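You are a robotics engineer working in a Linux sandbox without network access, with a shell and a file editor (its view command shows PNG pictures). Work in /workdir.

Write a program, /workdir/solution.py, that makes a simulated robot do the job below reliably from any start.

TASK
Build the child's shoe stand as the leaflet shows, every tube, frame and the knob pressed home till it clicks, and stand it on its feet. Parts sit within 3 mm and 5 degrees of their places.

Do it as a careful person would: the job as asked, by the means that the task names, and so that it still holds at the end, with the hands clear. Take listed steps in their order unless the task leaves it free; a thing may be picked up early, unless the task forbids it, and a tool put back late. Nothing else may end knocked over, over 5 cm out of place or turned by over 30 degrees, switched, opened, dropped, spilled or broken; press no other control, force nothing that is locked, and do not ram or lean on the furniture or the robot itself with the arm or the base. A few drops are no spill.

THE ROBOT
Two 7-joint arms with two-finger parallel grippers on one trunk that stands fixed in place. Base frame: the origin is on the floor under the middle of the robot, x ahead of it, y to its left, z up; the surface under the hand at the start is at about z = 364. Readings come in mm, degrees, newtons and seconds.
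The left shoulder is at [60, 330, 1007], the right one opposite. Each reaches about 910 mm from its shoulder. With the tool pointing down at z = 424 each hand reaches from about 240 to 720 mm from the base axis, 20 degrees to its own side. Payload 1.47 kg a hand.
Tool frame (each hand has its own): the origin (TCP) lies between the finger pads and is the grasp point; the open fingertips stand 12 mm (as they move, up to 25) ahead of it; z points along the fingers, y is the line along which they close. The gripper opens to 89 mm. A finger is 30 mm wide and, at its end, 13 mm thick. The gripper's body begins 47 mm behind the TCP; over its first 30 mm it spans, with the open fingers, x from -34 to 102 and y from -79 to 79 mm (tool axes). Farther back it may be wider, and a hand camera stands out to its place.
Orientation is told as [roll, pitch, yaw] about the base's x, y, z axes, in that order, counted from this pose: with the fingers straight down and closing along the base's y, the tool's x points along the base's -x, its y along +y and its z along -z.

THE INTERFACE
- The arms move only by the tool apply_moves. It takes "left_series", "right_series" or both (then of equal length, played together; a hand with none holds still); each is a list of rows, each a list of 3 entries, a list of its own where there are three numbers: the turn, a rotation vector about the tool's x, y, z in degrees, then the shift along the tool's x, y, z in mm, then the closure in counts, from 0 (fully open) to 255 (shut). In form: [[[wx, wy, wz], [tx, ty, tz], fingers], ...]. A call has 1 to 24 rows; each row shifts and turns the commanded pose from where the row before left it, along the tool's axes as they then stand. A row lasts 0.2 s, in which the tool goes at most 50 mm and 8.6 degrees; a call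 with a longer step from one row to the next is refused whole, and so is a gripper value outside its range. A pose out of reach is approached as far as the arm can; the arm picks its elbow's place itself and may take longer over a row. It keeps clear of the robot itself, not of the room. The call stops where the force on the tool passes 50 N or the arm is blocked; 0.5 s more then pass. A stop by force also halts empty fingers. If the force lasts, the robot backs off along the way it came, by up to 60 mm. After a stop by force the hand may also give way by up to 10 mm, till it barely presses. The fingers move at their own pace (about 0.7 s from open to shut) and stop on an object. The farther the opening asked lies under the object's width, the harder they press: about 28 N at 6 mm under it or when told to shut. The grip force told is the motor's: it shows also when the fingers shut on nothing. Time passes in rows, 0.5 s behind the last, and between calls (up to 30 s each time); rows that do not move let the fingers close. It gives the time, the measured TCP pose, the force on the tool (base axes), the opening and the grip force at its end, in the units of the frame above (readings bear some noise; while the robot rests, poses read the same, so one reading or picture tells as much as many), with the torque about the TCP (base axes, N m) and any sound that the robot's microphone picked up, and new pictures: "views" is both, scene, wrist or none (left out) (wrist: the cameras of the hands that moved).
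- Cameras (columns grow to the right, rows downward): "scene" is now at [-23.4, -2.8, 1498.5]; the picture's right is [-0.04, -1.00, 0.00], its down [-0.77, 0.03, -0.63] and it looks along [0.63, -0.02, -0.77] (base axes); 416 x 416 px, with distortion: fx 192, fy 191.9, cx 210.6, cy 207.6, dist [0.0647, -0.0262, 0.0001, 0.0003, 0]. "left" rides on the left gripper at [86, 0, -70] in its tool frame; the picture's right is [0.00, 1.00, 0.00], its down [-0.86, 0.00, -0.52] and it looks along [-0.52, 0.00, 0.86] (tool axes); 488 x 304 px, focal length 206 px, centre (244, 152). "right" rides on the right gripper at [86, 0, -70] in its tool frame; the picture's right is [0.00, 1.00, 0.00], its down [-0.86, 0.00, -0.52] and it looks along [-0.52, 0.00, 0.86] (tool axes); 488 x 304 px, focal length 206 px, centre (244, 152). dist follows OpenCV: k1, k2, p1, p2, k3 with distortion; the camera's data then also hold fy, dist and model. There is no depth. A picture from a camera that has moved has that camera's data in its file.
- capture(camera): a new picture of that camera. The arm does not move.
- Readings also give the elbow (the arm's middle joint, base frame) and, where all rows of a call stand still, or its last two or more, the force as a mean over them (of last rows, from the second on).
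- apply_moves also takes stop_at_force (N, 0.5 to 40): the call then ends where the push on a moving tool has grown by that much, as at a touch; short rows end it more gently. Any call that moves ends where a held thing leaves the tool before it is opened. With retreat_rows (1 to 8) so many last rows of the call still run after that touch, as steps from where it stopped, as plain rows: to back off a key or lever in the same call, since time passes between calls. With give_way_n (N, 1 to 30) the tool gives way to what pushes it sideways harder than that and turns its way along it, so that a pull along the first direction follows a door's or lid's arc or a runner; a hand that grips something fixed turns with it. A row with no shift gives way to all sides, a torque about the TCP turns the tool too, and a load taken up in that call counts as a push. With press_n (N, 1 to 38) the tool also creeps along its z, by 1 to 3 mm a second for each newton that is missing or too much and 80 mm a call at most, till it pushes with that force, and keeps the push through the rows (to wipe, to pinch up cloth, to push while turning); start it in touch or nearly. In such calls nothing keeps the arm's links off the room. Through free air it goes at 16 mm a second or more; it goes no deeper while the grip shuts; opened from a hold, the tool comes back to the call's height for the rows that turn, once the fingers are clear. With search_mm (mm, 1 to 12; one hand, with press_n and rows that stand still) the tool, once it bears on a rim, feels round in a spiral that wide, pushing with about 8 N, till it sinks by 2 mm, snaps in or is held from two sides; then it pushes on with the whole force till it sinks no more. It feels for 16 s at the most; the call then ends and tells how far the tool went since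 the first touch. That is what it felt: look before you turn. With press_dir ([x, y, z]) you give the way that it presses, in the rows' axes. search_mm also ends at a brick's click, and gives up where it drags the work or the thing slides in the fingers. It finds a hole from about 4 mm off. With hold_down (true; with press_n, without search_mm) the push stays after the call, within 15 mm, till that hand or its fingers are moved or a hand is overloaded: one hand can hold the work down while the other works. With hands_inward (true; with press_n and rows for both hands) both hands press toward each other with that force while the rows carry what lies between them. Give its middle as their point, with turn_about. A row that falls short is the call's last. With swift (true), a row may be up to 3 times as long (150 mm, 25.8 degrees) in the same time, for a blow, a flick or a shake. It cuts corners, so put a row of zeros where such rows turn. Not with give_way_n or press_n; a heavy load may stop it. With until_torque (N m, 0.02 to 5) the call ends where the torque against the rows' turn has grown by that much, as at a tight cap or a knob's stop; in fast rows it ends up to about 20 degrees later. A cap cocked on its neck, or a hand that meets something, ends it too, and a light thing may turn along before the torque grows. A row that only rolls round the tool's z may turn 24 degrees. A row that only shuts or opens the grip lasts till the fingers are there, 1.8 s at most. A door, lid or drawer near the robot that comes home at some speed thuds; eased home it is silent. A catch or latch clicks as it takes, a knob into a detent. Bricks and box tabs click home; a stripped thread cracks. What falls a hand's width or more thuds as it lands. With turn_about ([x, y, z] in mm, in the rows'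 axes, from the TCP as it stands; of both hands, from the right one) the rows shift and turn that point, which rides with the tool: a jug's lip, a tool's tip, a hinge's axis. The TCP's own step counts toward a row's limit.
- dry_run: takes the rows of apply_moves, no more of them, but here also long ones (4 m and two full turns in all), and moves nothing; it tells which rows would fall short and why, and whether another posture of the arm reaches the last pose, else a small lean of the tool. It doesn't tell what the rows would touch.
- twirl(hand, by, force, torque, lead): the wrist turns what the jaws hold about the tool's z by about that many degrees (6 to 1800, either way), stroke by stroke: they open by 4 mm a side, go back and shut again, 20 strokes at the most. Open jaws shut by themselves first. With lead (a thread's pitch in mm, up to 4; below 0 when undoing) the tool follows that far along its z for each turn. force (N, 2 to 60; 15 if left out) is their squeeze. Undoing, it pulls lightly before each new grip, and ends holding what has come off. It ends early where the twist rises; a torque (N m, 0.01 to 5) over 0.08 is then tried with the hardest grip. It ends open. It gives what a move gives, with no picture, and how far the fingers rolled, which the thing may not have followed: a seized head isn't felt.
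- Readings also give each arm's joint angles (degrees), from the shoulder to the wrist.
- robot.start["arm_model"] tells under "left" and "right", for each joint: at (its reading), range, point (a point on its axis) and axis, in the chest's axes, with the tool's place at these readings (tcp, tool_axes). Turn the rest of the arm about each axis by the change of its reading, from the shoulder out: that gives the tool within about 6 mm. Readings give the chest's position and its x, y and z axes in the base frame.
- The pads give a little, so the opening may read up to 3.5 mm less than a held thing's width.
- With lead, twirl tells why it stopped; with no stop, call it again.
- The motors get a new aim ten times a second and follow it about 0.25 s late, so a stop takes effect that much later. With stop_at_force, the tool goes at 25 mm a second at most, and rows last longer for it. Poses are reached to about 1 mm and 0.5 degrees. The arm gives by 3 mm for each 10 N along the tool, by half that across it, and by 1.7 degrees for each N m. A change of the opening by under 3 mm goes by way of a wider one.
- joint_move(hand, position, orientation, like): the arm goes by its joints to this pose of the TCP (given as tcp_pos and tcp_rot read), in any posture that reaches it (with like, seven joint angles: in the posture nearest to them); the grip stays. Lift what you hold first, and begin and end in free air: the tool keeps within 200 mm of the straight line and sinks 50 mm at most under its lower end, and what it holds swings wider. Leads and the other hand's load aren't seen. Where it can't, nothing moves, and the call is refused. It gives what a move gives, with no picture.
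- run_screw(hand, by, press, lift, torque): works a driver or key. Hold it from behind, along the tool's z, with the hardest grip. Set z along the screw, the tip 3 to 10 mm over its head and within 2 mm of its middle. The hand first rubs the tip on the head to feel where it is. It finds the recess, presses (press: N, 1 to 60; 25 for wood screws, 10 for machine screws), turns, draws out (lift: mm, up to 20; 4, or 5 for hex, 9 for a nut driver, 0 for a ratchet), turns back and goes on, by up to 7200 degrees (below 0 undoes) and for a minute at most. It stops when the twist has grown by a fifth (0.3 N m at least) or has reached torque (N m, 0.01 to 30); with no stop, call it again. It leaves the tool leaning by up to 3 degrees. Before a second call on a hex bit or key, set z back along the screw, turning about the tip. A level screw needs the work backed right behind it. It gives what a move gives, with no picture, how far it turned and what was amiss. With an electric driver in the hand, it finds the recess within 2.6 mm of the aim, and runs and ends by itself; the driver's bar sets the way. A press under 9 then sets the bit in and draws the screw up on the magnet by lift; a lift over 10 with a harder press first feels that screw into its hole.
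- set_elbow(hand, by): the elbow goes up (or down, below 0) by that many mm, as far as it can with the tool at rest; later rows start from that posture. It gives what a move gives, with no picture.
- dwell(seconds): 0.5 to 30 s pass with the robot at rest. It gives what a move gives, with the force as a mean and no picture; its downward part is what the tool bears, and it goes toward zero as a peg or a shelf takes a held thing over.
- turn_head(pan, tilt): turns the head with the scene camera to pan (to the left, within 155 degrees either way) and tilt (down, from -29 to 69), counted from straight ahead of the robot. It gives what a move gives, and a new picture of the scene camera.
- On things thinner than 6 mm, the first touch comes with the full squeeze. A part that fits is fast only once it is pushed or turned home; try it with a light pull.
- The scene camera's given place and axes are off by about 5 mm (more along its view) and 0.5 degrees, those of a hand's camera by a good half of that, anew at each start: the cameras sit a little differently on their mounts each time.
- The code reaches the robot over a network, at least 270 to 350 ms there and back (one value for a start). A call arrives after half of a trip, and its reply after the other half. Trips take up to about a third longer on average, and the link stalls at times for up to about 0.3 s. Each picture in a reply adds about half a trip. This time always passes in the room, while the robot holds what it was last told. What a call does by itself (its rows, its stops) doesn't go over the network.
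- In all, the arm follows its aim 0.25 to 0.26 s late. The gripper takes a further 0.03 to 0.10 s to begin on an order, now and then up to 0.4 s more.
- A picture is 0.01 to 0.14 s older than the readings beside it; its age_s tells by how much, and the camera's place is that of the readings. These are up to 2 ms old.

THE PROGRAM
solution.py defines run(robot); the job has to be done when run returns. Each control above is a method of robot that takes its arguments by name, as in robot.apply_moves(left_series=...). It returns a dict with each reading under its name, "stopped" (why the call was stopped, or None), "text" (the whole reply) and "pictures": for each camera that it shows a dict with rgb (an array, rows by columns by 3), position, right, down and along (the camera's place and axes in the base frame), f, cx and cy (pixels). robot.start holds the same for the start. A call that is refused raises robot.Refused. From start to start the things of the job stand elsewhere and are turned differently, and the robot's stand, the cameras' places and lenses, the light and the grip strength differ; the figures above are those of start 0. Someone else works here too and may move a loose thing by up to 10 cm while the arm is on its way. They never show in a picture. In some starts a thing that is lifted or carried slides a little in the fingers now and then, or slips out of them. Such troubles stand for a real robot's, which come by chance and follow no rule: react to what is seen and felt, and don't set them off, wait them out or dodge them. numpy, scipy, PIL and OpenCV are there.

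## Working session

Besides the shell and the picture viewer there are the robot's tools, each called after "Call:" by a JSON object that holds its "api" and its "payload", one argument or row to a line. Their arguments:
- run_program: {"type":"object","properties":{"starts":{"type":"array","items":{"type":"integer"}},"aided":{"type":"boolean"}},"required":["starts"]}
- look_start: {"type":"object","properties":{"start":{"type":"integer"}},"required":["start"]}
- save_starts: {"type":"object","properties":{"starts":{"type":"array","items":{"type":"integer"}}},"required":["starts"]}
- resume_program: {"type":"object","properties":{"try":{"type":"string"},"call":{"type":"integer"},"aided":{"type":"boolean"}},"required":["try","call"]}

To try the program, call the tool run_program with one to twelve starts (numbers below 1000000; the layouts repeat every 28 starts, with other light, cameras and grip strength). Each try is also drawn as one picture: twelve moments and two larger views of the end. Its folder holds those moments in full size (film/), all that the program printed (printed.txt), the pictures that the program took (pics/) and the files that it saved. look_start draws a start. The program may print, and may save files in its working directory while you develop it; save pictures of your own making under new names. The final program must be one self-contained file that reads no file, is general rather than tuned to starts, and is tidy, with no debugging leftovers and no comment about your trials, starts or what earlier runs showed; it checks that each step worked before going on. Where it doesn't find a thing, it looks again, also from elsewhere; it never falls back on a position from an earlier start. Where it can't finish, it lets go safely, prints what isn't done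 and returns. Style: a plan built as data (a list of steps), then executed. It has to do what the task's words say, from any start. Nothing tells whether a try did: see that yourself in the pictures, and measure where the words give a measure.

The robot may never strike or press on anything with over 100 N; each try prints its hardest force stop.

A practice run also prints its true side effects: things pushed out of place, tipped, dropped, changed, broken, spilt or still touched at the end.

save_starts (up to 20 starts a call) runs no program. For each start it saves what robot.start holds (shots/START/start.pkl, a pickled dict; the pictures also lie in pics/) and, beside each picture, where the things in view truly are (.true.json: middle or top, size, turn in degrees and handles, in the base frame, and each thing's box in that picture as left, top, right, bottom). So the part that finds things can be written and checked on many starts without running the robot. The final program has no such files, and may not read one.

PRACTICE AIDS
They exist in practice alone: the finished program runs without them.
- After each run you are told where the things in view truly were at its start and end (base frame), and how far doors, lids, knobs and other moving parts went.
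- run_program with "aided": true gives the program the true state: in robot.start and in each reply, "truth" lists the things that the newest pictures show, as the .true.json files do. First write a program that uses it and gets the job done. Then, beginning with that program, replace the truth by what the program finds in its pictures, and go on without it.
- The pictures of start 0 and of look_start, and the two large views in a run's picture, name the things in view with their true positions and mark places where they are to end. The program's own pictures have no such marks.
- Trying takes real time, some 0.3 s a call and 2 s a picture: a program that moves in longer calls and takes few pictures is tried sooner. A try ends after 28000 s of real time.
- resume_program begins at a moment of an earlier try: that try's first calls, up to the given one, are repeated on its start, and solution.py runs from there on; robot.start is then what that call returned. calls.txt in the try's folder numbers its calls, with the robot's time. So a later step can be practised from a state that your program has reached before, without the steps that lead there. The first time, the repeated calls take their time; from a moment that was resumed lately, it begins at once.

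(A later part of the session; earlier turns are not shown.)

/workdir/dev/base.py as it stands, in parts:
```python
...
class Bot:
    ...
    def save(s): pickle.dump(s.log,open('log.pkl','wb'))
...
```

View /workdir/runs/035_start60002/film.png

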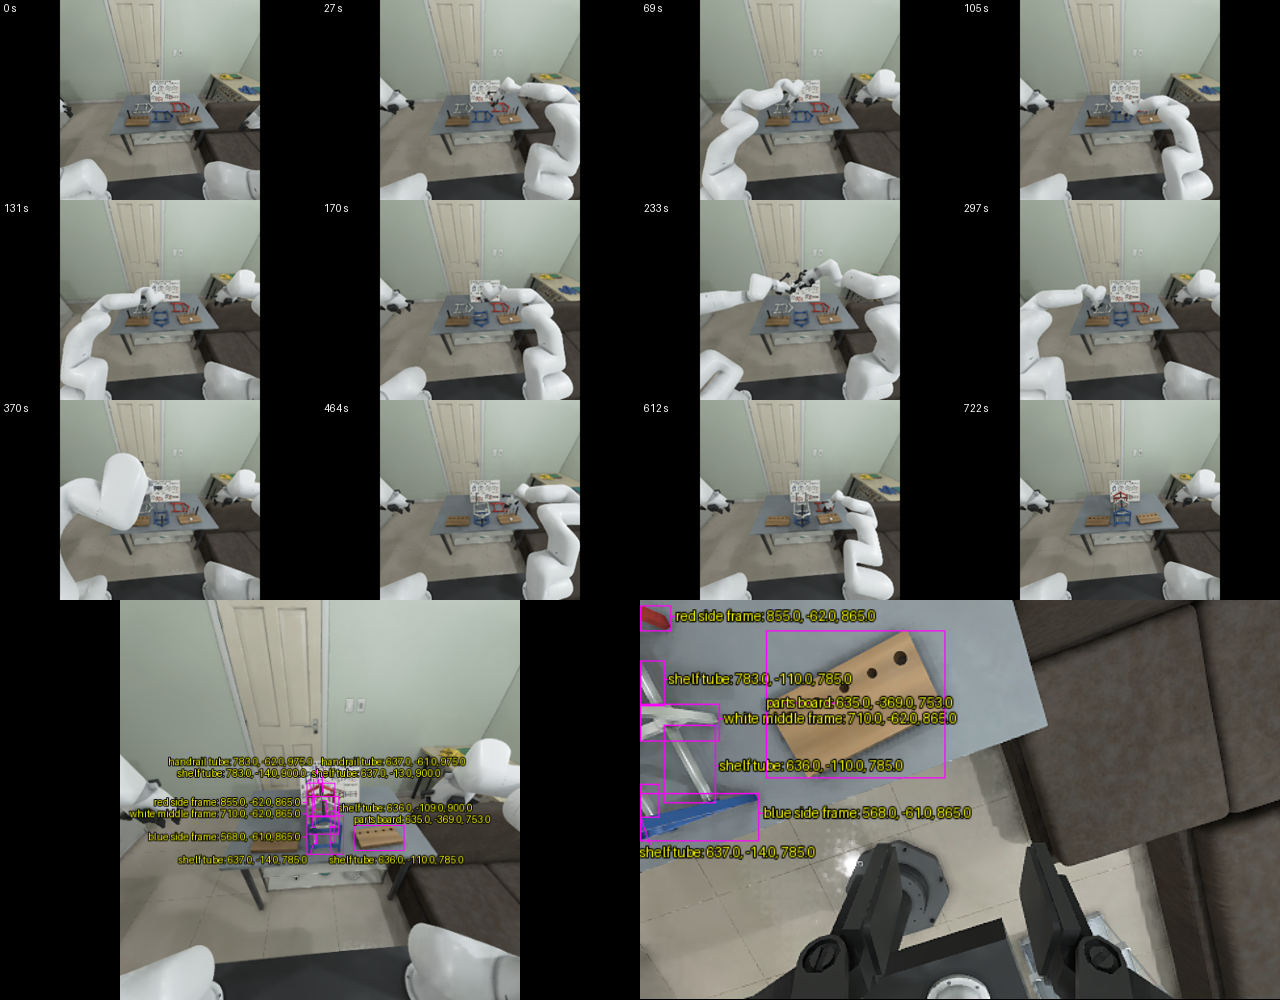

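```bash
cd /workdir && cat src/g_job.py
```

```text
# ------------------------------------------------------------------ the job

TUBE_OPENING, LEANING_OPENING, WIDE_OPENING, KNOB_OPENING, RAIL_OPENING = 44.0, 60.0, 86.0, 55.0, 50.0
KNOB_GRIP = 24.0
GOOD_GRASP = 34.0


def tube_for(socket):
    return "handrail" if socket == APEX else "shelf"


class Job:
    def __init__(self, robot):
        self.link = Link(robot)
        self.arms = {name: Arm(self.link, name) for name in SIDE}
        self.bench = Bench()
        self.last_hole = None

    # ---------------------------------------------------------- moving about

    def other(self, arm):
        return self.arms["right" if arm.name == "left" else "left"]

    def way(self, arm, goal):
        bench = self.bench
        boxes = bench.boxes(bench.piece(arm.load.name) if arm.load else ()) + ([bench.table()] if bench.sides else [])
        return find_way(arm.name, arm.aim, goal, arm.balls, boxes)

    def travel(self, arm, goal, **options):
        """Takes a hand and its load to a pose, after the other hand has made way."""
        self.park(self.other(arm))
        way = self.way(arm, goal)
        if gap(arm.pose, goal)[0] > 60 and ((arm.strained and not arm.load) or not arm.can_follow(*way)):
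            log('  unwind', arm.name, arm.reading("joint angles"), arm.strained)  # DEV
            self.park(arm)
            way = self.way(arm, goal)
        arm.go(*way, **options)

    def park(self, arm):
        """Takes a hand aside and unwinds its arm."""
        if gap(arm.pose, arm.rest)[0] > 10:
            try:
                arm.go(*self.way(arm, arm.rest), step=48, angle=8.4)
            except Trouble as error:  # DEV
                log('  park trouble', error, arm.reading("joint angles"))  # DEV
                arm.move(shifted(arm.aim, x=-40, z=max(40, 1180 - arm.aim[2, 3])))  # DEV
                arm.swing(arm.rest)  # DEV
            except Trouble:
                arm.move(shifted(arm.aim, x=-40, z=max(40, 1180 - arm.aim[2, 3])))
                arm.swing(arm.rest)
        if arm.strained or (arm.twist > 20 and not arm.load):
            with contextlib.suppress(Trouble):
                arm.swing(arm.rest)

    def holder(self, name):
        return next((arm for arm in self.arms.values() if arm.holds and arm.load.name == name), None)

    # ---------------------------------------------------------- looking

    def look(self, arm):
        view = arm.look()
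        if arm.holds and arm.load.name in self.bench.poses:
            self.bench.move(arm.load.name, arm.pose @ arm.load.pose)
        return view

    def overview(self, x=375, azimuth=0, tilt=52):
        """A view of the whole table, from the nearer empty hand held high."""
        arm = min(self.arms.values(), key=lambda arm: (arm.load is not None, abs(arm.pose[1, 3])))
        self.travel(arm, tool_at([x, arm.side * 50, 1290], azimuth, tilt), step=48, angle=8.4)
        view = arm.look()
        with contextlib.suppress(Trouble):
            arm.swing(arm.rest)
        return view

    def rough_layout(self, view):
        found = {colour: search(view, colour, self.bench.z)[0] for colour in FRAMES}
        boards = sorted(search(view, "board", self.bench.z, count=2), key=lambda item: -item[1][1, 3])
        found.update(zip(SIDE, boards))
        if len(found) < 5 or min(score for score, _ in found.values()) < 0.06:
            return None
        return {name: pose for name, (_, pose) in found.items()}

    def survey(self):
        bench = self.bench
        for arm in self.arms.values():
            arm.swing(arm.rest)
        for elsewhere in ((), (450, 10, 50), (420, -10, 60)):
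            scene = self.overview(*elsewhere)
            rough = self.rough_layout(scene)
            if rough:
                break
        else:
            raise Trouble("the frames and the boards were not all found")
        bench.poses = dict(rough)
        middle = (rough["left"][:3, 3] + rough["right"][:3, 3]) / 2
        all_views = []
        for arm in sorted(self.arms.values(), key=lambda arm: arm.eye is not scene.eye):
            views = []
            for x, y, distance, azimuth, tilt in ((70, 190, 400, 0, 31), (30, 60, 340, -85, 28),
                                                  (30, 150, 340, 55, 25), (80, 130, 380, -20, 55)):
                self.travel(arm, tool_looking(middle + [x, arm.side * y, 0], distance, arm.side * azimuth, tilt),
                            step=48, angle=8.4)
                views.append(arm.look())
            self.park(arm)
            for name, pose in bench.poses.items():
                if arm.side * (pose[1, 3] - middle[1]) > -100:
                    fit = bench.spot(views[0], name, pose[:3, 3], 130)
                    bench.poses[name] = fit.pose if fit else pose
            if arm.name not in bench.calibrate(views):
                raise Trouble(f"{NAMES[arm.name]} was not seen well")
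            bench.read_stock(views, arm.name)
            all_views += views
        bench.near, bench.far, bench.sides, bench.leaflet = table_limits(
            scene, bench.z, middle[1], [box_corners(item) for item in bench.things()])
        knob = bench.spot_knob(all_views, [bench.poses[board][:3, 3] for board in SIDE], 135, least=1)
        if knob:
            bench.poses["knob"] = knob.pose
        log({k: np.round(six(v)[[0, 1, 2, 5]], 1).tolist() for k, v in bench.poses.items()}, bench.near, bench.far, bench.sides, bench.leaflet)  # DEV

    def places_for(self, name):
        """Where to look for a thing: where it was, where it seems to be from above, then all over the table."""
        bench = self.bench
        last = bench.middle(name, bench.poses[name]) if name in bench.poses else bench.astray.get(name)
        if last is not None:
            yield last
        if name not in TUBE_WIDTH:
            for pose in bench.guesses(self.overview(), name)[:3]:
                yield pose[:3, 3]
        sweep = [np.array([x, y, bench.z]) for y in np.linspace(bench.sides[0] + 130, bench.sides[1] - 130, 5)
                 for x in (bench.near + 100, bench.far - 120)]
        yield from sorted(sweep, key=lambda place: 0 if last is None else norm(place - last))

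    def views_of(self, place, name):
        """Views of a place from up to three sides."""
        arm = next((arm for arm in self.arms.values() if arm.load), self.arms["left" if place[1] > 0 else "right"])
        azimuth = outward(arm.name, place)
        for ahead, aside in ((0, 0), (-70, 110), (-70, -110)):
            target = apply(flat(*place, azimuth), [ahead, arm.side * aside, 0])
            tools = [tool_looking(target, distance, azimuth, tilt) for distance in (290, 350, 420) for tilt in (32, 42, 52, 62)]
            tool = next((tool for tool in tools if spare_reach(arm.name, tool) > 10
                         and room([tool], arm.balls, self.bench.boxes([name]), arm.name) > 25), None)
            if tool is not None:
                self.travel(arm, tool)
                yield self.look(arm)

    def find(self, name):
        """Looks for a thing that is not where it was; returns the views in which it was found."""
        bench = self.bench
        for place in self.places_for(name):
            views = self.views_of(place, name)
            if name == "knob":
                fit = bench.spot_knob(list(views), [place], 200, least=2)
            elif name in bench.astray:
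                fit = bench.spot_slanted(list(views), name, place)
            else:
                fit = next(filter(None, (bench.spot(view, name, place, 220) for view in views)), None)
            log('  find', name, place, *((six(fit.pose), fit.count, fit.share) if fit else [None]))  # DEV
            if fit:
                bench.move(name, fit.pose)
                return [trace.view for trace in fit.traces]
        raise Missing(f"{NAMES[name]} was not found")

    def approach(self, name, choose):
        """Brings a hand to where choose() wants it, looks, and goes on till the thing stays put."""
        bench, sure = self.bench, False
        if name not in bench.poses:
            self.find(name)
        for _ in range(5):
            arm, hover, choice = choose()
            before = bench.poses[name]
            self.travel(arm, hover)
            shown = bench.update(self.look(arm), name)
            if not shown and not sure:
                self.find(name)
            distance, turned = gap(before, bench.poses[name])
            if (shown or sure) and distance < 12 and turned < 5:
                return arm, choice
            sure = distance < 5 and turned < 2
        raise Trouble(f"{NAMES[name]} did not stay in place")

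    def review(self):
        """Checks from above that no frame or board has been moved, and finds those that have."""
        bench, view = self.bench, self.overview()
        for name in [name for name in (*FRAMES, *SIDE) if name not in (*bench.built, *bench.astray)]:
            x, y = bench.poses[name][:2, 3]
            there = search(view, kind(name), bench.z, (x - 12, x + 12, y - 12, y + 12))[0][0]
            best, pose = search(view, kind(name), bench.z, (x - 130, x + 130, y - 130, y + 130))[0]
            log('  review', name, there, best, gap(pose, bench.poses[name])[0])  # DEV
            if best > 1.3 * there:
                if name in SIDE and abs(wrap(yaw_of(pose) - yaw_of(bench.poses[name]))) > 90:
                    pose = pose @ flat(0, 0, 0, 180)
                bench.poses[name] = pose
                self.find(name)

    # ---------------------------------------------------------- taking and pressing home

    def take(self, arm, tool, name, width, pose):
        """Comes straight down on a part that lies at this pose, and grips it."""
        arm.raise_elbow()
        high = arm.pose[2, 3] - tool[2, 3]
        arm.settle(shifted(tool, z=high), within=1.0)
        if arm.press(high, 4, step=5) and arm.pose[2, 3] - tool[2, 3] > (4 if name in FRAMES else 9):
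            arm.go(shifted(arm.aim, z=50))
            raise NoHold(f"something was in the way of the {arm.name} hand")
        opening = opening_at(arm.closure)
        arm.grip(SHUT)
        arm.load = Load(name, width, inv(arm.pose) @ pose, opening)
        log('  took', name, arm.opening, six(inv(tool) @ arm.pose))  # DEV
        if not arm.holds:
            arm.release(60)
            raise NoHold(f"the {arm.name} hand did not get hold of {NAMES[name]}")
        arm.load.pose[1, 3] -= (inv(arm.pose) @ tool)[1, 3]

    def press_home(self, arm, home, clear, forces, feel):
        """Lowers the load, from so far over its home, till it clicks. Returns whether it did."""
        tool, heard = home @ inv(arm.load.pose), self.link.snaps()

        def high():
            return arm.pose[2, 3] - tool[2, 3]

        def ended():
            return self.link.snaps() > heard or not arm.holds or high() < -7

        def press(force):
            arm.press(high() + 4 + force, force)
            log('  press', force, arm.pose[:3, 3] - tool[:3, 3], arm.force, arm.opening, self.link.snaps() - heard)  # DEV

        arm.settle(shifted(tool, z=clear))
        for force in forces:
            press(force)
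            on_rim = not ended() and high() > 4
            if on_rim and feel:
                on_rim = not arm.feel_round() or high() > 4
                log('  search', arm.pose[:3, 3] - tool[:3, 3], arm.force, self.link.snaps() - heard)  # DEV
            if on_rim or ended():
                break
        else:                                   # it is in, but has slid in the fingers: a new grip sets that right
            arm.grip(closure_for(arm.load.width + 10))
            arm.move(shifted(tool, z=max(high(), 3)), step=5)
            arm.grip(SHUT)
            log('  regrip', arm.opening)  # DEV
            if not ended():
                press(forces[-1])
        if self.link.snaps() > heard:
            return True
        missed = high() < -7
        arm.go(shifted(arm.pose, z=clear + 5 - high()), step=15)
        if missed:
            raise Trouble(f"{NAMES[arm.load.name]} went past its place")
        return False

    # ---------------------------------------------------------- frames

    def plan_frame(self, colour, goal):
        """A hand, a grasp and a way for a frame: to its goal, or else to where it can be gripped better."""
        bench = self.bench
        start, boxes = bench.poses[colour], bench.boxes([colour])
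        handy = []      # places from which one move would take it there
        for worst, count in ((GOOD_GRASP, 60), (np.inf, 200)):
            plan = plan_carry(colour, start, goal, boxes, worst)
            if plan:
                return plan, goal
            for place in itertools.islice(bench.free_places(colour, start), count):
                if plan_carry(colour, place, goal, boxes, worst - 2):
                    handy.append(place)
                    plan = plan_carry(colour, start, place, boxes)
                    if plan:
                        return plan, place
        for place in sorted(itertools.islice(bench.free_places(colour, start), 60), key=lambda place: place[0, 3]):
            plan = plan_carry(colour, start, place, boxes)
            if plan and any(plan_carry(colour, place, other, boxes) for other in handy[:20]):
                return plan, place
        raise Trouble(f"no way was found for {NAMES[colour]}")

    def see_load(self, arm):
        """Corrects how a frame lies in the fingers; returns the view."""
        view, name = arm.look(), arm.load.name
        fit = self.bench.fit([view], name, arm.pose @ arm.load.pose, FREE)
        if not fit.good(90, 0.7):
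            slides = [rigid(turn([0, angle, 0]), [x, 0, 0]) for angle in range(-25, 26, 5) for x in (-10, 0, 10)]
            fit = max([fit] + [self.bench.fit([view], name, arm.pose @ slide @ arm.load.pose, FREE) for slide in slides],
                      key=lambda fit: fit.count * fit.share)
        log('  in hand', six(inv(arm.pose) @ fit.pose @ inv(arm.load.pose)), fit.count, fit.share, arm.opening)  # DEV
        if not arm.holds or not fit.good(60, 0.5):
            raise Trouble(f"{NAMES[name]} is not as it should be in the fingers")
        arm.load.pose = inv(arm.pose) @ fit.pose
        self.bench.move(name, fit.pose)
        return view

    def carry_frame(self, colour, goal):
        """Takes a frame to just over its goal, laying it down on the way if need be."""
        bench = self.bench

        def choose():
            (hand, grasp, way), end = self.plan_frame(colour, goal)
            log('  plan', hand, grasp[:3, 3], heading(grasp[:3, 1]) + 90, np.degrees(np.arccos(-grasp[2, 2])), len(way), six(end))  # DEV
            self.arms[hand].closure = closure_for(BAR_OPENING)
            return self.arms[hand], shifted(bench.poses[colour], z=45) @ grasp, (grasp, way, end)

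        for _ in range(3):
            arm, (grasp, way, end) = self.approach(colour, choose)
            pose = bench.poses[colour]
            self.take(arm, pose @ grasp, colour, BAR, pose)
< truncated lines 306-441 >
...ad.width, shifted(inv(grasp), *off), TUBE_OPENING)
        log('  handover', taker.opening, giver.opening, six(inv(tool) @ taker.pose), taker.force, giver.reading("joint angles"), taker.reading("joint angles"))  # DEV
        if not taker.holds:
            taker.release(70, straight_up=False)
            raise NoHold(f"the {taker.name} hand did not get hold of {NAMES[load.name]}")
        giver.release(70, straight_up=False)
        bench.poses.pop(load.name, None)
        return taker

    def set_straight(self, arm, colour, socket):
        """Passes a tube that may have slid or turned to the other hand, and feels on the table how far it stands out."""
        bench = self.bench
        arm = self.hand_over(arm, arm.load.pose @ END_OVER_END @ flat(0, 0, -10, 0), WIDE_OPENING, bench.over(colour, socket))
        load = arm.load
        place = self.free_place(arm, self.spun(arm, flat(bench.near + 120, arm.side * 300, bench.z, 0)))
        if place is not None:
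            self.travel(arm, shifted(place, z=45) @ inv(load.pose))
            if not arm.press(75, 3):
                raise Trouble(f"the end of {NAMES[load.name]} was not felt")
            log('  gauge', (arm.pose @ load.pose)[2, 3] - bench.z, arm.force, six(place))  # DEV
            load.pose = load.pose @ flat(0, 0, bench.z - (arm.pose @ load.pose)[2, 3], 0)
            arm.go(shifted(arm.aim, z=30), step=15)
        return arm

    def take_tube(self, colour, socket):
        """Takes a new tube; or one that was lost, which may have dropped into its hole or its socket."""
        bench, name = self.bench, tube_for(socket)
        if name not in bench.astray:
            return self.draw_tube(colour, socket, [(board, place) for board in SIDE
                                                   for place, there in bench.stock[board].items() if there == name])
        if name not in bench.poses:
            for place, opening in ((self.last_hole, TUBE_OPENING), ((colour, socket), LEANING_OPENING)):
                with contextlib.suppress(NoHold):
                    return self.draw_tube(colour, socket, [place], opening)
        arm = self.pick_up_tube(name)
        return self.hand_over(arm, arm.load.pose, LEANING_OPENING, bench.over(colour, socket))

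    def spun(self, arm, pose):
        """An upright pose of the load, spun about its axis so that the hand has reach and room."""
        load, boxes = arm.load, self.bench.boxes([arm.load.name])
        spin = -facing(arm.name, pose @ inv(load.pose))
        return max((pose @ flat(0, 0, 0, spin + turned) for turned in (0, 15, -15, 30, -30)),
                   key=lambda pose: min(4, spare_reach(arm.name, pose @ inv(load.pose)),
                                        room([pose @ inv(load.pose)], hand_balls(load.opening), boxes, arm.name)))

    def fit_upright(self, arm, colour, home, clear, swivels):
        """Presses a held tube or the knob home at a place on a frame, and lets go.

        The swivels are guesses, tried in turn, at how far it has turned between the pads.
        """
        load, as_taken = arm.load, arm.load.pose

        def aim():
            return self.spun(arm, self.bench.poses[colour] @ home)

        for attempt, swivel in enumerate(swivels):
            load.pose = rigid(turn([0, swivel, 0])) @ as_taken
            self.approach(colour, lambda: (arm, shifted(aim(), z=clear + 25) @ inv(load.pose), None))
            if self.press_home(arm, aim(), clear, (10, 20), feel=attempt > 0):
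                return arm.release(45, straight_up=lean_of(arm.aim) > 115)
        load.pose = as_taken
        raise Trouble(f"{NAMES[load.name]} did not click home")

    def fit_tube(self, colour, socket):
        bench, name = self.bench, tube_for(socket)
        arm = self.holder(name)
        arm = self.set_straight(arm, colour, socket) if arm else self.take_tube(colour, socket)
        self.fit_upright(arm, colour, inv(bench.poses[colour]) @ bench.seat(colour, socket), 22, (0, 0))
        bench.filled[colour].add(socket)
        del bench.astray[name]

    # ---------------------------------------------------------- the knob

    def take_knob(self, home):
        bench = self.bench
        if "knob" in bench.astray:      # it may have dropped onto its peg
            bench.poses.setdefault("knob", shifted(bench.poses["red"] @ home, z=2))

        def attitudes(hand, pose, cap):
            if lean_of(pose) > 45:      # tilting the hand outward will set it upright
                return [(heading(pose[:3, 2]), tilt) for tilt in (0, 10, 20)]
            least = least_tilt(hand, [apply(bench.poses["red"] @ home, [0, 0, KNOB_GRIP + 45]), cap], tilts=range(20, 60, 5))
            return [(outward(hand, cap) + turned, tilt) for turned in range(-90, 91, 30) for tilt in range(least or 60, 60, 5)]

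        def grasp():
            pose = bench.poses["knob"]
            cap = apply(pose, [0, 0, KNOB_GRIP])
            choices = [(tilt + 0.1 * abs(wrap(azimuth - outward(hand, cap))) + 0.02 * abs(cap[1] - SHOULDER[hand][1]),
                        hand, tool_at(cap, azimuth, tilt) @ rigid(None, [0, 0, -14]))
                       for hand in SIDE for azimuth, tilt in attitudes(hand, pose, cap)]
            for _, hand, tool in sorted(choices, key=lambda item: item[0]):
                if spare_reach(hand, tool) > 10 and room([tool, shifted(tool, z=35), shifted(tool, z=70)],
                                                         hand_balls(KNOB_OPENING), bench.boxes(["knob"]), hand) > 1:
                    self.arms[hand].closure = closure_for(KNOB_OPENING)
                    return self.arms[hand], shifted(tool, z=55), inv(pose) @ tool
            raise Trouble("the knob is out of reach")

        arm, tool = self.approach("knob", grasp)
        pose = bench.poses["knob"]
        self.take(arm, pose @ tool, "knob", KNOB_WIDTH, pose)
        arm.go(shifted(arm.aim, z=50), step=20)
        return arm

    def fit_knob(self):
        bench = self.bench
        home = flat(*SOCKETS[APEX], BOSS_HEIGHT["red"], 0)
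        self.fit_upright(self.take_knob(home), "red", home, 18, (0, 0, 4, -4, 8, -8))
        bench.poses["knob"] = bench.poses["red"] @ home
        bench.add_built("knob")

    # ---------------------------------------------------------- raising the stand

    def plan_raising(self):
        """The hand, its pose in front of the handrail, and its grasp in the blue frame's axes."""
        bench = self.bench
        base = bench.poses["blue"]
        way = raising_way(base, bench.standing_place())
        choices = []
        for hand, height, turned, tilt in itertools.product(SIDE, (190, 115), (0, 10, 20, 30, 40), (85, 95, 105, 112, 120)):
            grasp = tool_at([*SOCKETS[APEX], height], 180 - SIDE[hand] * turned, tilt)
            spare = min(spare_reach(hand, way[-1] @ grasp), 45)
            if spare > 5:
                choices.append((0.4 * turned + 0.2 * abs(tilt - 100) + 25 * (height < 150) - 0.4 * spare, hand, grasp))
        for _, hand, grasp in sorted(choices, key=lambda item: item[0])[:40]:
            arm, ready = self.arms[hand], base @ grasp @ rigid(None, [0, 0, -70])
            approach = find_way(hand, arm.aim, ready, hand_balls(RAIL_OPENING), bench.boxes())
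            if arm.can_follow(*approach, *[pose @ grasp for pose in way[::2]]):
                log('  raise', hand, grasp[:3, 3], heading(grasp[:3, 1]) + 90, np.degrees(np.arccos(-grasp[2, 2])))  # DEV
                return arm, ready, grasp
        raise Trouble("no hand can raise the stand")

    def see_stand(self):
        """Finds from above how the stand rests; returns whether it is on its feet."""
        bench, view = self.bench, self.overview()
        middle = apply(bench.poses["blue"], [0, 0, STAND_LENGTH / 2])
        attitudes = [flat(0, 0, 0, 0), rigid(turn([0, -90, 0]), [STAND_LENGTH / 2, 0, -FOOT])]
        points = frame_balls("blue")[:, :3]

        def score(poses):
            return sum(np.minimum(view.sample(view.map(colour), view.project(
                (poses[:, None, :3, :3] @ (points + [0, 0, LEVEL[colour]])[None, :, :, None])[..., 0]
                + poses[:, None, :3, 3])), 0.4).mean(1) for colour in ("blue", "red"))

        along = heading(bench.poses["blue"][:3, 1]) - 90
        turned = np.array([flat(0, 0, bench.z, along + yaw) @ attitude for yaw in range(-42, 43, 6) for attitude in attitudes])
        batches = [shifted(turned, x, middle[1] + y) for x in np.arange(bench.near + 40, bench.far + 20, 8)
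                   for y in range(-128, 129, 8)]
        poses, scores = np.vstack(batches), np.concatenate([score(batch) for batch in batches])
        log('  stand seen', scores.max(), six(poses[scores.argmax()]))  # DEV
        best = poses[scores.argmax()]
        upright = lean_of(best) > 45
        if scores.max() < (0.45 if upright else 0.29):      # as it lies, the blue frame is mostly hidden
            raise Trouble("the stand was not found on its feet or lying as it was built")
        bench.move("blue", best)
        return upright

    def raise_stand(self):
        bench = self.bench
        if self.see_stand():
            return
        self.find("red")
        for arm in self.arms.values():
            self.park(arm)
        arm, ready, grasp = self.plan_raising()
        arm.closure = closure_for(RAIL_OPENING)
        self.travel(arm, ready)
        base = bench.poses["blue"]
        if arm.move(base @ grasp, step=5, stop_at_force=4):
            arm.go(ready)
            raise Trouble("something was in the way of the hand at the handrail")
        arm.grip(SHUT)
        arm.load = Load("red", TUBE_WIDTH["handrail"], inv(arm.pose) @ bench.poses["red"], RAIL_OPENING + 4)
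        if not arm.holds:
            raise Trouble("the hand did not get hold of the handrail")
        way = [pose @ flat(0, 0, LEVEL["red"], 0) for pose in raising_way(base, bench.standing_place())]
        arm.go(*[pose @ inv(arm.load.pose) for pose in way[1:]], step=30, angle=5.1, stop_at_force=15)
        for _ in range(3):
            self.see_load(arm)
            if gap(bench.poses["red"], way[-1])[1] < 2.5:
                break
            arm.move(way[-1] @ inv(arm.load.pose), step=15, angle=3)
        arm.press(STAND_LIFT + 20, 3)
        log('  down', six(inv(way[-1]) @ arm.pose @ arm.load.pose), arm.force)  # DEV
        bench.move("red", shifted(way[-1], z=-STAND_LIFT))
        arm.release(80, straight_up=False)
        if not self.see_stand():
            raise Trouble("the stand is not on its feet")

    def check_joints(self):
        if self.link.heard("pop"):
            raise Trouble("a joint was heard coming apart")

    # ---------------------------------------------------------- trouble

    def free_place(self, arm, close_to):
        """The nearest free place on the table where the hand could set its load down, or None."""
        load, boxes = arm.load, self.bench.boxes([arm.load.name])
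        for place in self.bench.free_places(load.name, close_to):
            tools = [shifted(place, z=z) @ inv(load.pose) for z in (0, 30, 60)]
            if spare_reach(arm.name, tools[0]) > 5 and room(tools, hand_balls(load.opening), boxes, arm.name) > 8 \
                    and room(tools, hand_balls(load.opening), [self.bench.table()], arm.name) > -8:
                return place
        return None

    def put_down(self, arm):
        """Brings a load down on the table, on a free place if it can get to one, and lets go."""
        bench, load = self.bench, arm.load
        place = None if load.name in bench.built else self.free_place(arm, arm.pose @ load.pose)
        if place is not None:
            with contextlib.suppress(Trouble):
                self.travel(arm, shifted(place, z=FRAME_HOVER) @ inv(load.pose))
        for _ in range(4):
            if not arm.holds or arm.press(100, 3, step=4):
                break
        if not arm.holds:
            raise Trouble(f"{NAMES[load.name]} slipped from the fingers")
        pose = arm.pose @ load.pose
        bench.move(load.name, pose if load.name in bench.built else bench.resting(load.name, pose))
        arm.release(70, straight_up=load.name not in bench.built)

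    def note_loss(self, arm):
        bench, name = self.bench, arm.load.name
        if name not in bench.built:
            place = np.array([*(arm.pose @ arm.load.pose)[:2, 3], bench.z])
            bench.astray[name] = (place + bench.astray.get(name, place)) / 2
            bench.poses.pop(name, None)
        arm.release(60, straight_up=name not in bench.built)

    def recover(self, keep):
        """Takes the hands away; a well held tube may be kept for another attempt."""
        for arm in self.arms.values():
            if arm.load:  # DEV
                log('  recover', arm.load.name, arm.opening, six(arm.pose))  # DEV
                arm.look()  # DEV
            if arm.holds and not (keep and arm.load.name not in self.bench.poses):
                with contextlib.suppress(Trouble):
                    self.put_down(arm)
            if arm.load and not arm.holds:
                self.note_loss(arm)
            self.park(arm)


SOCKET_NAMES = ("a lower shelf tube", "the other lower shelf tube", "an upper shelf tube",
                "the other upper shelf tube", "a handrail tube")


def tube_steps(colour, order):
    return [(f"press {SOCKET_NAMES[i]} into {NAMES[colour]}", Job.fit_tube, (colour, socket))
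            for i, socket in enumerate(order)]


PLAN = [
    ("find the parts", Job.survey, ()),
    ("lay the blue frame in front", Job.lay_base, ()),
    *tube_steps("blue", (0, 1, 2, 3, APEX)),
    ("press the white frame on", Job.fit_frame, ("white",)),
    *tube_steps("white", (1, 0, 3, 2, APEX)),
    ("press the red frame on", Job.fit_frame, ("red",)),
    ("press the knob on", Job.fit_knob, ()),
    ("stand it on its feet", Job.raise_stand, ()),
    ("make sure that every joint has held", Job.check_joints, ()),
]
ATTEMPTS = 5


def carry_out(job, action, arguments):
    """Does one step, again if need be. Returns what went wrong in the end, or None."""
    trouble = None
    for attempt in range(ATTEMPTS):
        try:
            action(job, *arguments)
            return None
        except Trouble as error:
            trouble = error
            log('TROUBLE', job.link.robot.n, error)  # DEV
        last = attempt == ATTEMPTS - 1 or isinstance(trouble, Missing)
        with contextlib.suppress(Trouble):
            job.recover(keep=not last)
        if last:
            break
    return trouble


def run(robot):
    job = Job(robot)
    for number, (text, action, arguments) in enumerate(PLAN):
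        if dev_step(job, number, text): continue  # DEV
        trouble = carry_out(job, action, arguments)
        if trouble:
            print(f"Stopped: {trouble}. Not done: " + "; ".join(step[0] for step in PLAN[number:]) + ".")
            return
    print("The shoe stand is built and stands on its feet.")
```

```bash
cd /workdir && cat dev/ends.py; ls runs/035_start60002/pics/*.png | xargs -n1 basename | tr '\n' ' '; cat > /tmp/mont.py <<'E'
import sys,glob,os
from PIL import Image,ImageDraw
d=sys.argv[1]; a=int(sys.argv[2]); b=int(sys.argv[3]); out=sys.argv[4]
fs=sorted(glob.glob(d+'/pics/*.png'))[a:b]
W,H=366,228; n=5
im=Image.new('RGB',(W*n,H*((len(fs)+n-1)//n)))
for i,f in enumerate(fs):
    p=Image.open(f).convert('RGB').resize((W,H)); ImageDraw.Draw(p).text((4,4),os.path.basename(f),fill=(255,255,0))
    im.paste(p,(W*(i%n),H*(i//n)))
im.save(out)
E
python /tmp/mont.py runs/035_start60002 12 42 /tmp/a.png; python /tmp/mont.py runs/035_start60002 42 70 /tmp/b.png
```

```text
import glob,sys,json,cv2,numpy as np
ims=[]
for d in sorted(glob.glob(sys.argv[1])):
    f=sorted(glob.glob(d+'/pics/*.png'))[-1]; im=cv2.imread(f); c=json.load(open(f[:-4]+'.json'))
    p=np.array([720,-20,880])-c['position']; u=int(c['cx']+c['f']*(p@c['right'])/(p@c['along'])); v=int(c['cy']+c['f']*(p@c['down'])/(p@c['along']))
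    im=np.pad(im,((150,150),(150,150),(0,0)))[v+50:v+250,u+50:u+250]
    im=cv2.resize(im,None,fx=1.9,fy=1.9,interpolation=cv2.INTER_CUBIC); cv2.putText(im,d.split('start')[-1],(4,18),0,0.6,(0,255,255),2); ims.append(im)
ims+=[ims[0]*0]*(-len(ims)%4)
cv2.imwrite('/tmp/a.png',np.vstack([np.hstack(ims[i:i+4]) for i in range(0,len(ims),4)]))
000_left.png 000_right.png 000_scene.png 006_right.png 012_right.png 015_right.png 018_right.png 022_right.png 029_left.png 033_left.png 037_left.png 040_left.png 047_right.png 055_right.png 058_right.png 064_right.png 070_left.png 086_left.png 097_right.png 106_left.png 109_left.png 114_left.png 118_left.png 142_right.png 153_left.png 160_left.png 167_left.png 177_left.png 187_left.png 195_left.png 203_left.png 212_left.png 219_left.png 224_left.png 232_left.png 234_left.png 239_left.png 245_right.png 249_right.png 252_right.png 259_right.png 268_right.png 278_right.png 285_right.png 292_right.png 301_right.png 311_right.png 318_right.png 325_right.png 334_right.png 338_right.png 341_right.png 345_right.png 352_right.png 354_right.png 359_right.png 362_right.png 370_right.png 372_right.png 379_right.png 382_right.png 390_right.png 398_right.png 402_right.png 411_right.png 417_right.png 
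```

View /tmp/a.png

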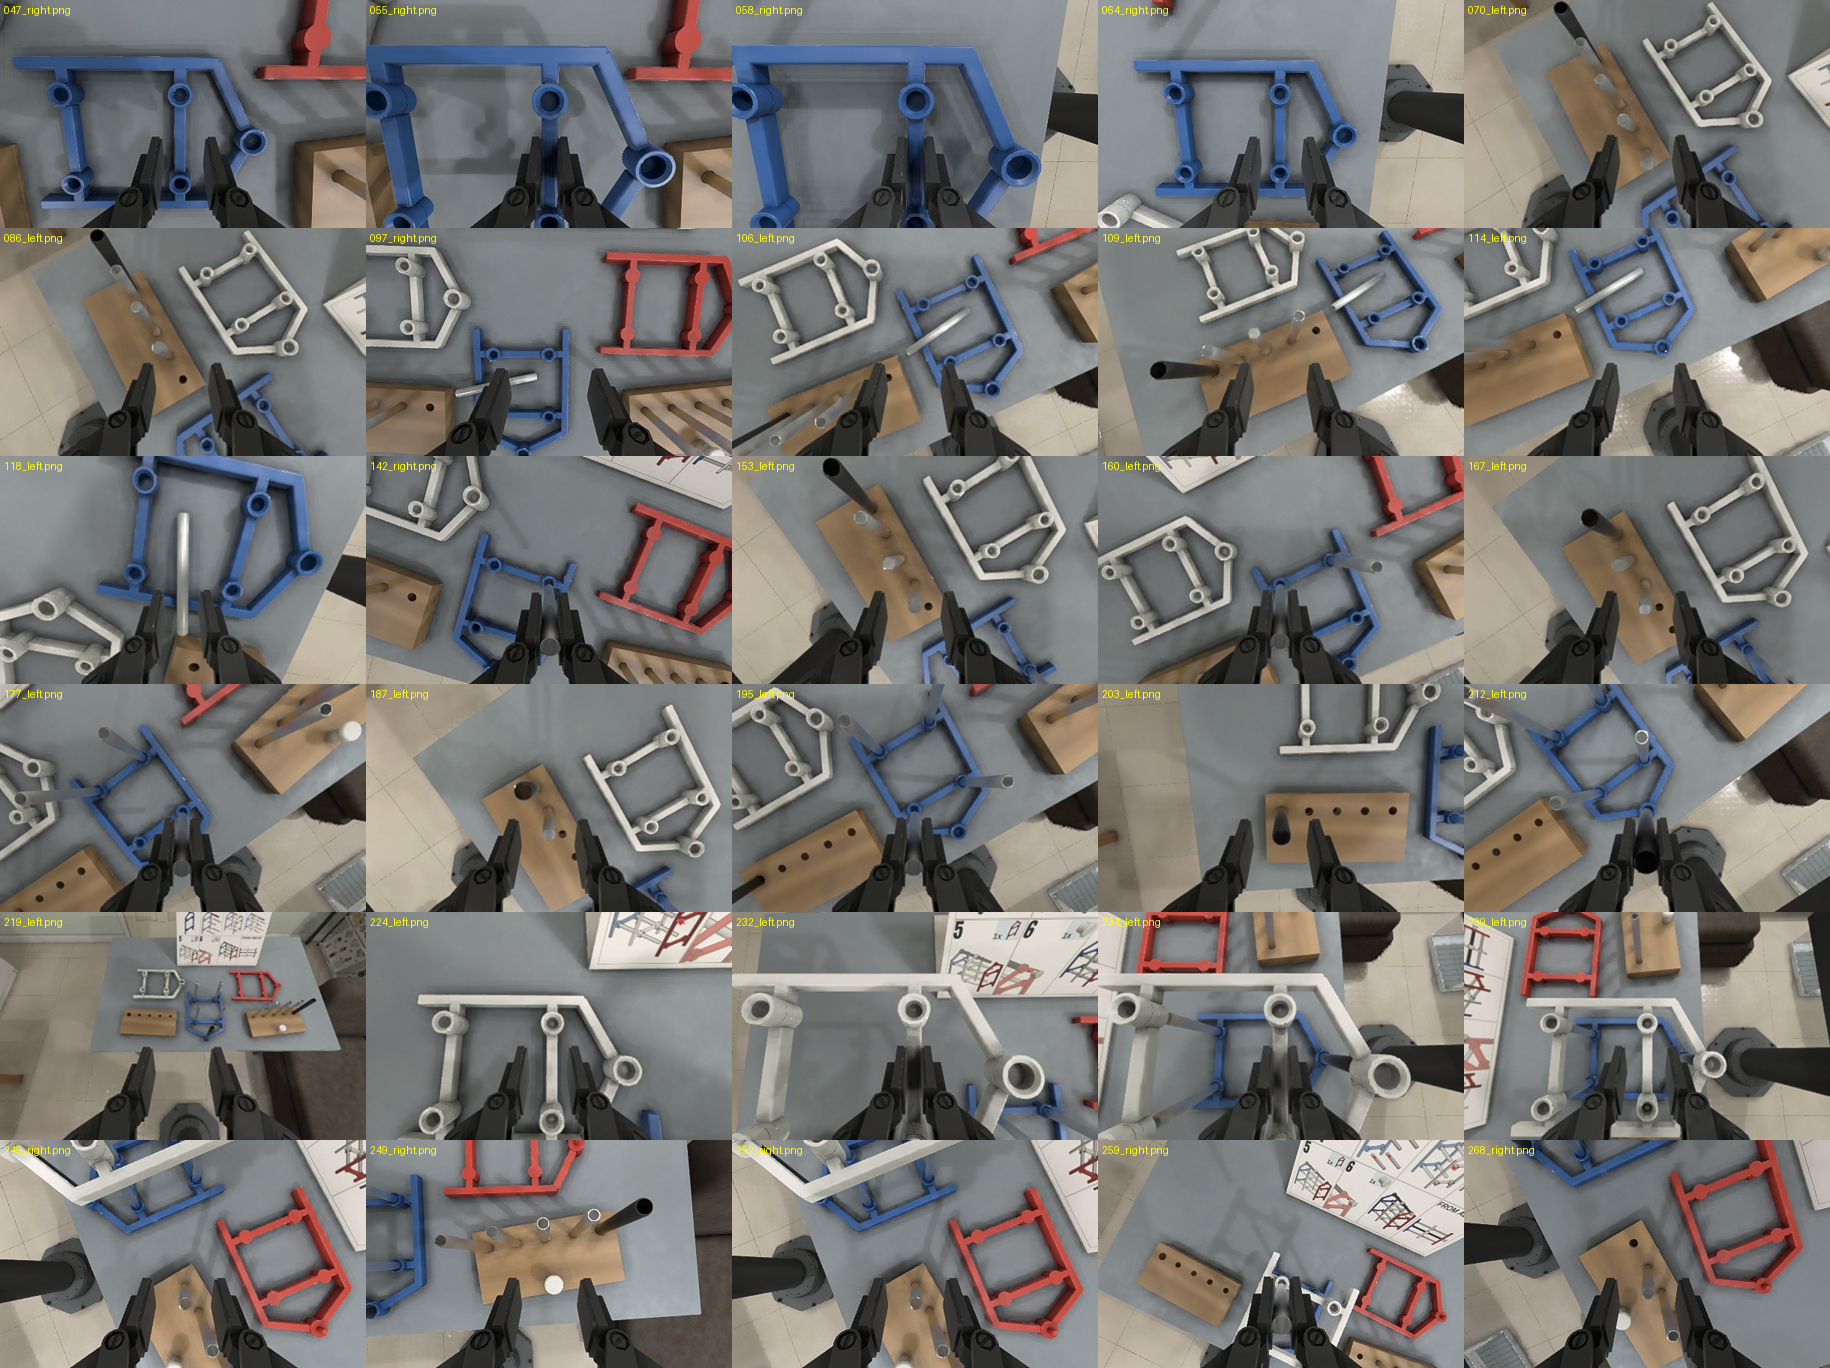

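View /tmp/b.png

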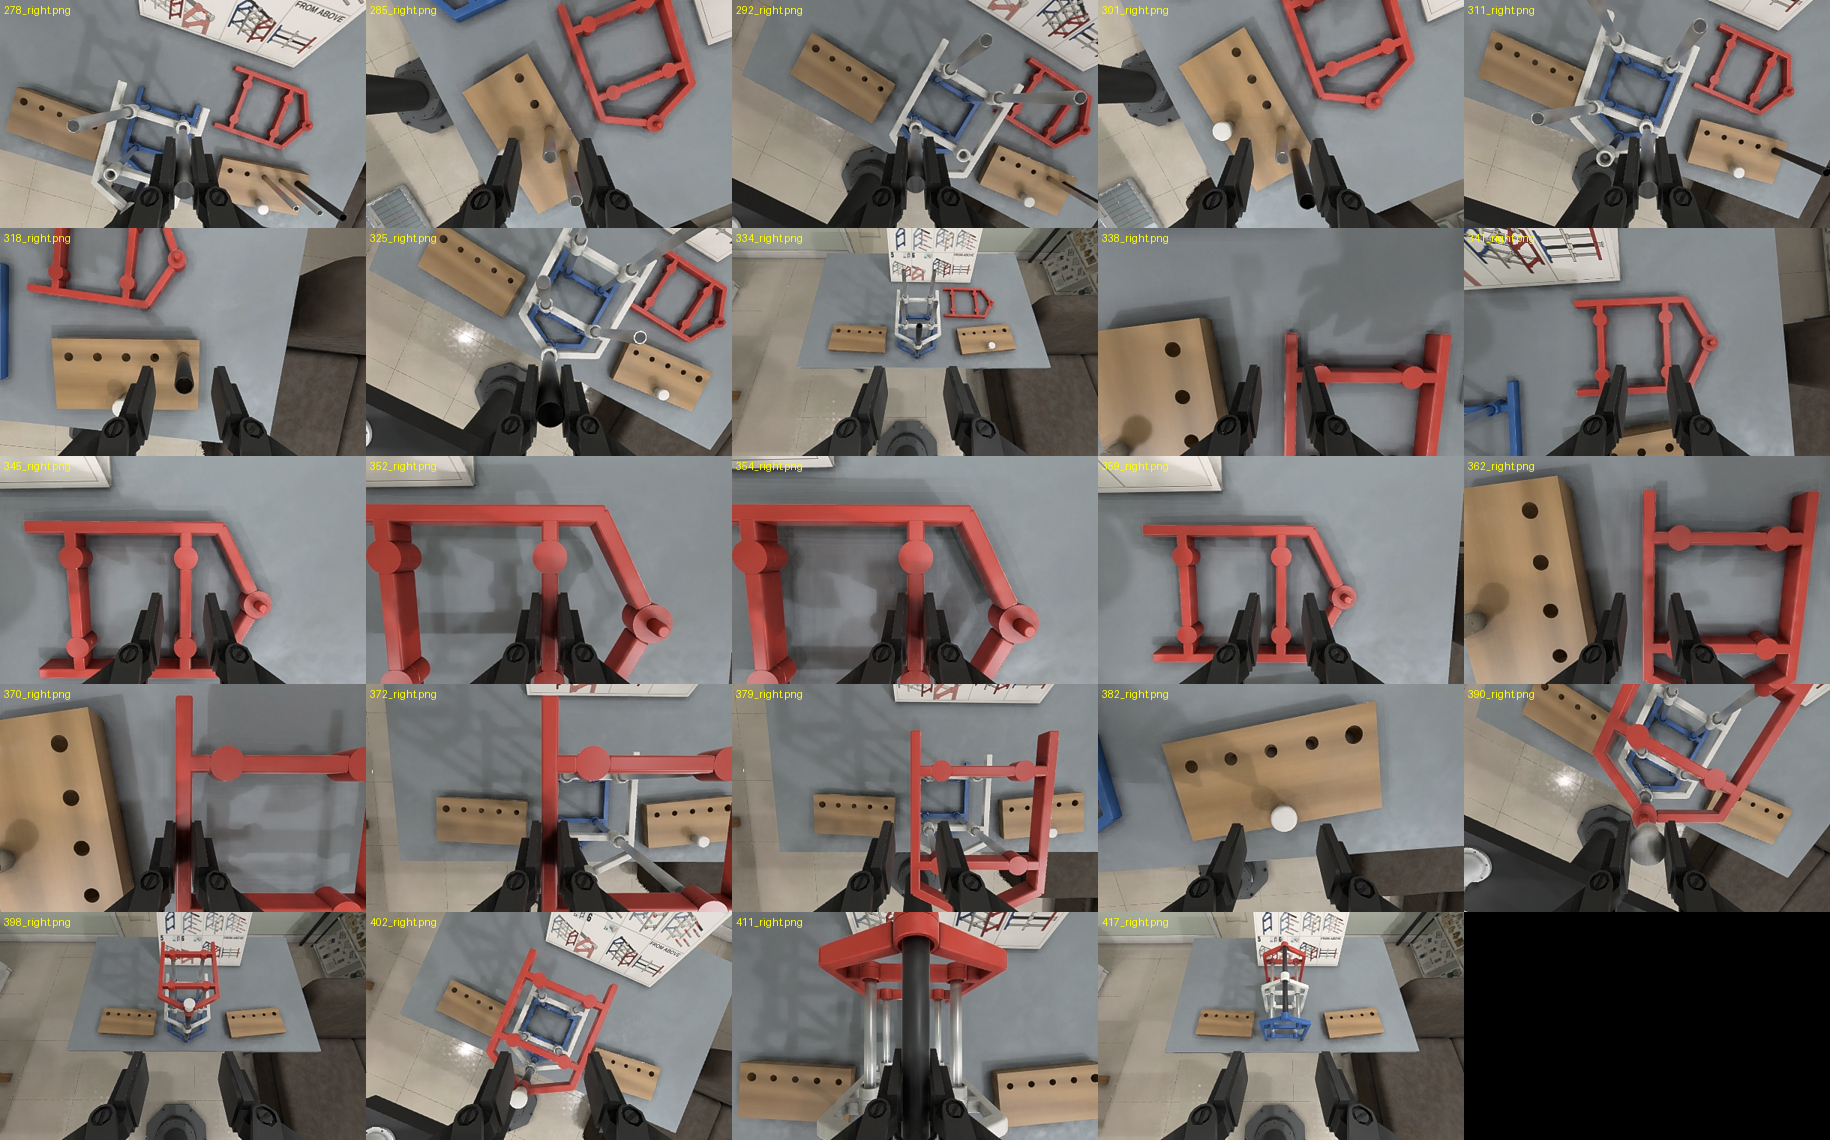

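```bash
cd /workdir && cat > /tmp/mont2.py <<'E'
import sys,glob,os
from PIL import Image,ImageDraw
out=sys.argv[1]; W,H=183,114; n=10; blocks=[]
for d in sys.argv[2:]:
    fs=sorted(glob.glob(d+'/pics/*.png'))[12:]
    im=Image.new('RGB',(W*n,H*((len(fs)+n-1)//n)+14)); ImageDraw.Draw(im).text((4,1),d,fill=(0,255,255))
    for i,f in enumerate(fs):
        p=Image.open(f).convert('RGB').resize((W,H),Image.LANCZOS); ImageDraw.Draw(p).text((2,2),os.path.basename(f)[:5],fill=(255,255,0))
        im.paste(p,(W*(i%n),14+H*(i//n)))
    blocks.append(im)
im=Image.new('RGB',(W*n,sum(b.height for b in blocks))); y=0
for b in blocks: im.paste(b,(0,y)); y+=b.height
im.save(out)
E
python /tmp/mont2.py /tmp/a.png runs/035_start60003 runs/035_start60007 runs/035_start60010
for d in runs/035*; do echo -n "$d "; ls $d/pics/*.png | xargs -n1 basename | tail -n +13 | awk -F'[_.]' '{n=$1+0; if(p) printf "%d%s ", n-p, substr($2,1,1); p=n} END{print ""}'; done
```

```text
runs/035_start60001 7l 3l 6l 4l 8l 10l 10l 10l 8l 9l 10l 10l 9l 8l 5l 7l 2l 6l 5r 10r 3r 4r 9r 10r 8r 7r 8r 8r 9r 10r 9r 5r 7r 2r 6r 3r 9r 8r 4l 9r 7r 
runs/035_start60002 8r 3r 6r 6l 16l 11r 9l 3l 5l 4l 24r 11l 7l 7l 10l 10l 8l 8l 9l 7l 5l 8l 2l 5l 6r 4r 3r 7r 9r 10r 7r 7r 9r 10r 7r 7r 9r 4r 3r 4r 7r 2r 5r 3r 8r 2r 7r 3r 8r 8r 4r 9r 6r 
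runs/035_start60003 8r 2r 6r 7l 11l 9l 10l 10l 8l 8l 9l 8l 10l 8l 5l 7l 2l 6l 6r 9r 9r 9r 10r 8r 7r 7r 10r 7r 10r 4r 2r 6r 2r 5r 3r 8r 3r 5r 3r 8r 7r 5r 9r 2r 2r 7r 
runs/035_start60004 9l 3l 6l 4l 9l 10l 8l 11l 7l 10l 7l 10l 7l 10l 4l 8l 2l 8l 3l 10l 10r 10r 9r 7r 9r 8r 10r 10r 9r 5r 4r 2r 8r 3r 8r 10r 4r 9r 7r 
runs/035_start60005 8l 3l 6l 4l 7l 8l 8l 8l 8l 8l 8l 9l 7l 11l 4l 6l 2l 6l 5r 4r 3r 8r 9r 8r 9r 8r 9r 9r 8r 9r 8r 4r 6r 3r 7r 3r 7r 8r 4r 9r 7r 
runs/035_start60006 8r 3r 6r 6l 8l 11l 9l 10l 9l 9l 10l 9l 10l 9l 5l 5l 2l 8l 6r 7r 10r 10r 10r 8r 8r 6r 9r 10r 8r 4r 8r 2r 7r 4r 7r 10r 4r 9r 7r 
runs/035_start60007 6r 2r 6r 3r 4r 7r 6r 6l 10l 10l 10l 10l 8l 11l 7l 10l 8l 10l 5l 5l 2l 8l 3l 7l 9r 10r 9r 8r 10r 10r 7r 9r 6r 10r 4r 7r 3r 6r 3r 10r 9r 4l 9l 7l 
runs/035_start60008 8l 5l 6l 4l 8l 9l 9l 10l 8l 11l 9l 7l 8l 9l 5l 5l 3l 7l 6r 3r 3r 9r 9r 6r 8r 6r 8r 10r 8r 8r 8r 5r 7r 2r 6r 3r 7r 10r 4r 9r 7r 
runs/035_start60009 7l 5l 6l 4l 8l 8l 7l 9l 8l 8l 8l 8l 6l 8l 5l 6l 2l 5l 6r 9r 8r 6r 8r 7r 8r 8r 9r 7r 7r 5r 5r 3r 5r 4r 6r 10r 4r 9r 2r 3r 7r 
runs/035_start60010 8l 3l 6l 4l 7l 8l 10l 10l 8l 11l 10l 10l 9l 6l 26r 2r 4r 9r 5l 6l 3l 7l 6r 7r 10r 7r 10r 10r 7r 8r 7r 7r 8r 4r 6r 2r 6r 3r 8r 9r 4l 9l 7l 
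runs/035_start60011 7l 3l 6l 4l 8l 9l 9l 10l 7l 11l 8l 7l 8l 8l 5l 8l 2l 7l 6r 9r 3r 3r 9r 7r 9r 8r 10r 8r 10r 7r 8r 5r 7r 2r 7r 3r 6r 8r 4r 9r 7r 
runs/035_start60012 6l 5r 9r 2r 6r 7l 8l 9l 7l 10l 11l 8l 8l 8l 9l 10l 5l 8l 2l 6l 6r 8r 8r 9r 10r 8r 8r 8r 10r 9r 9r 4r 7r 3r 7r 4r 8r 7r 5r 9r 6r 
```

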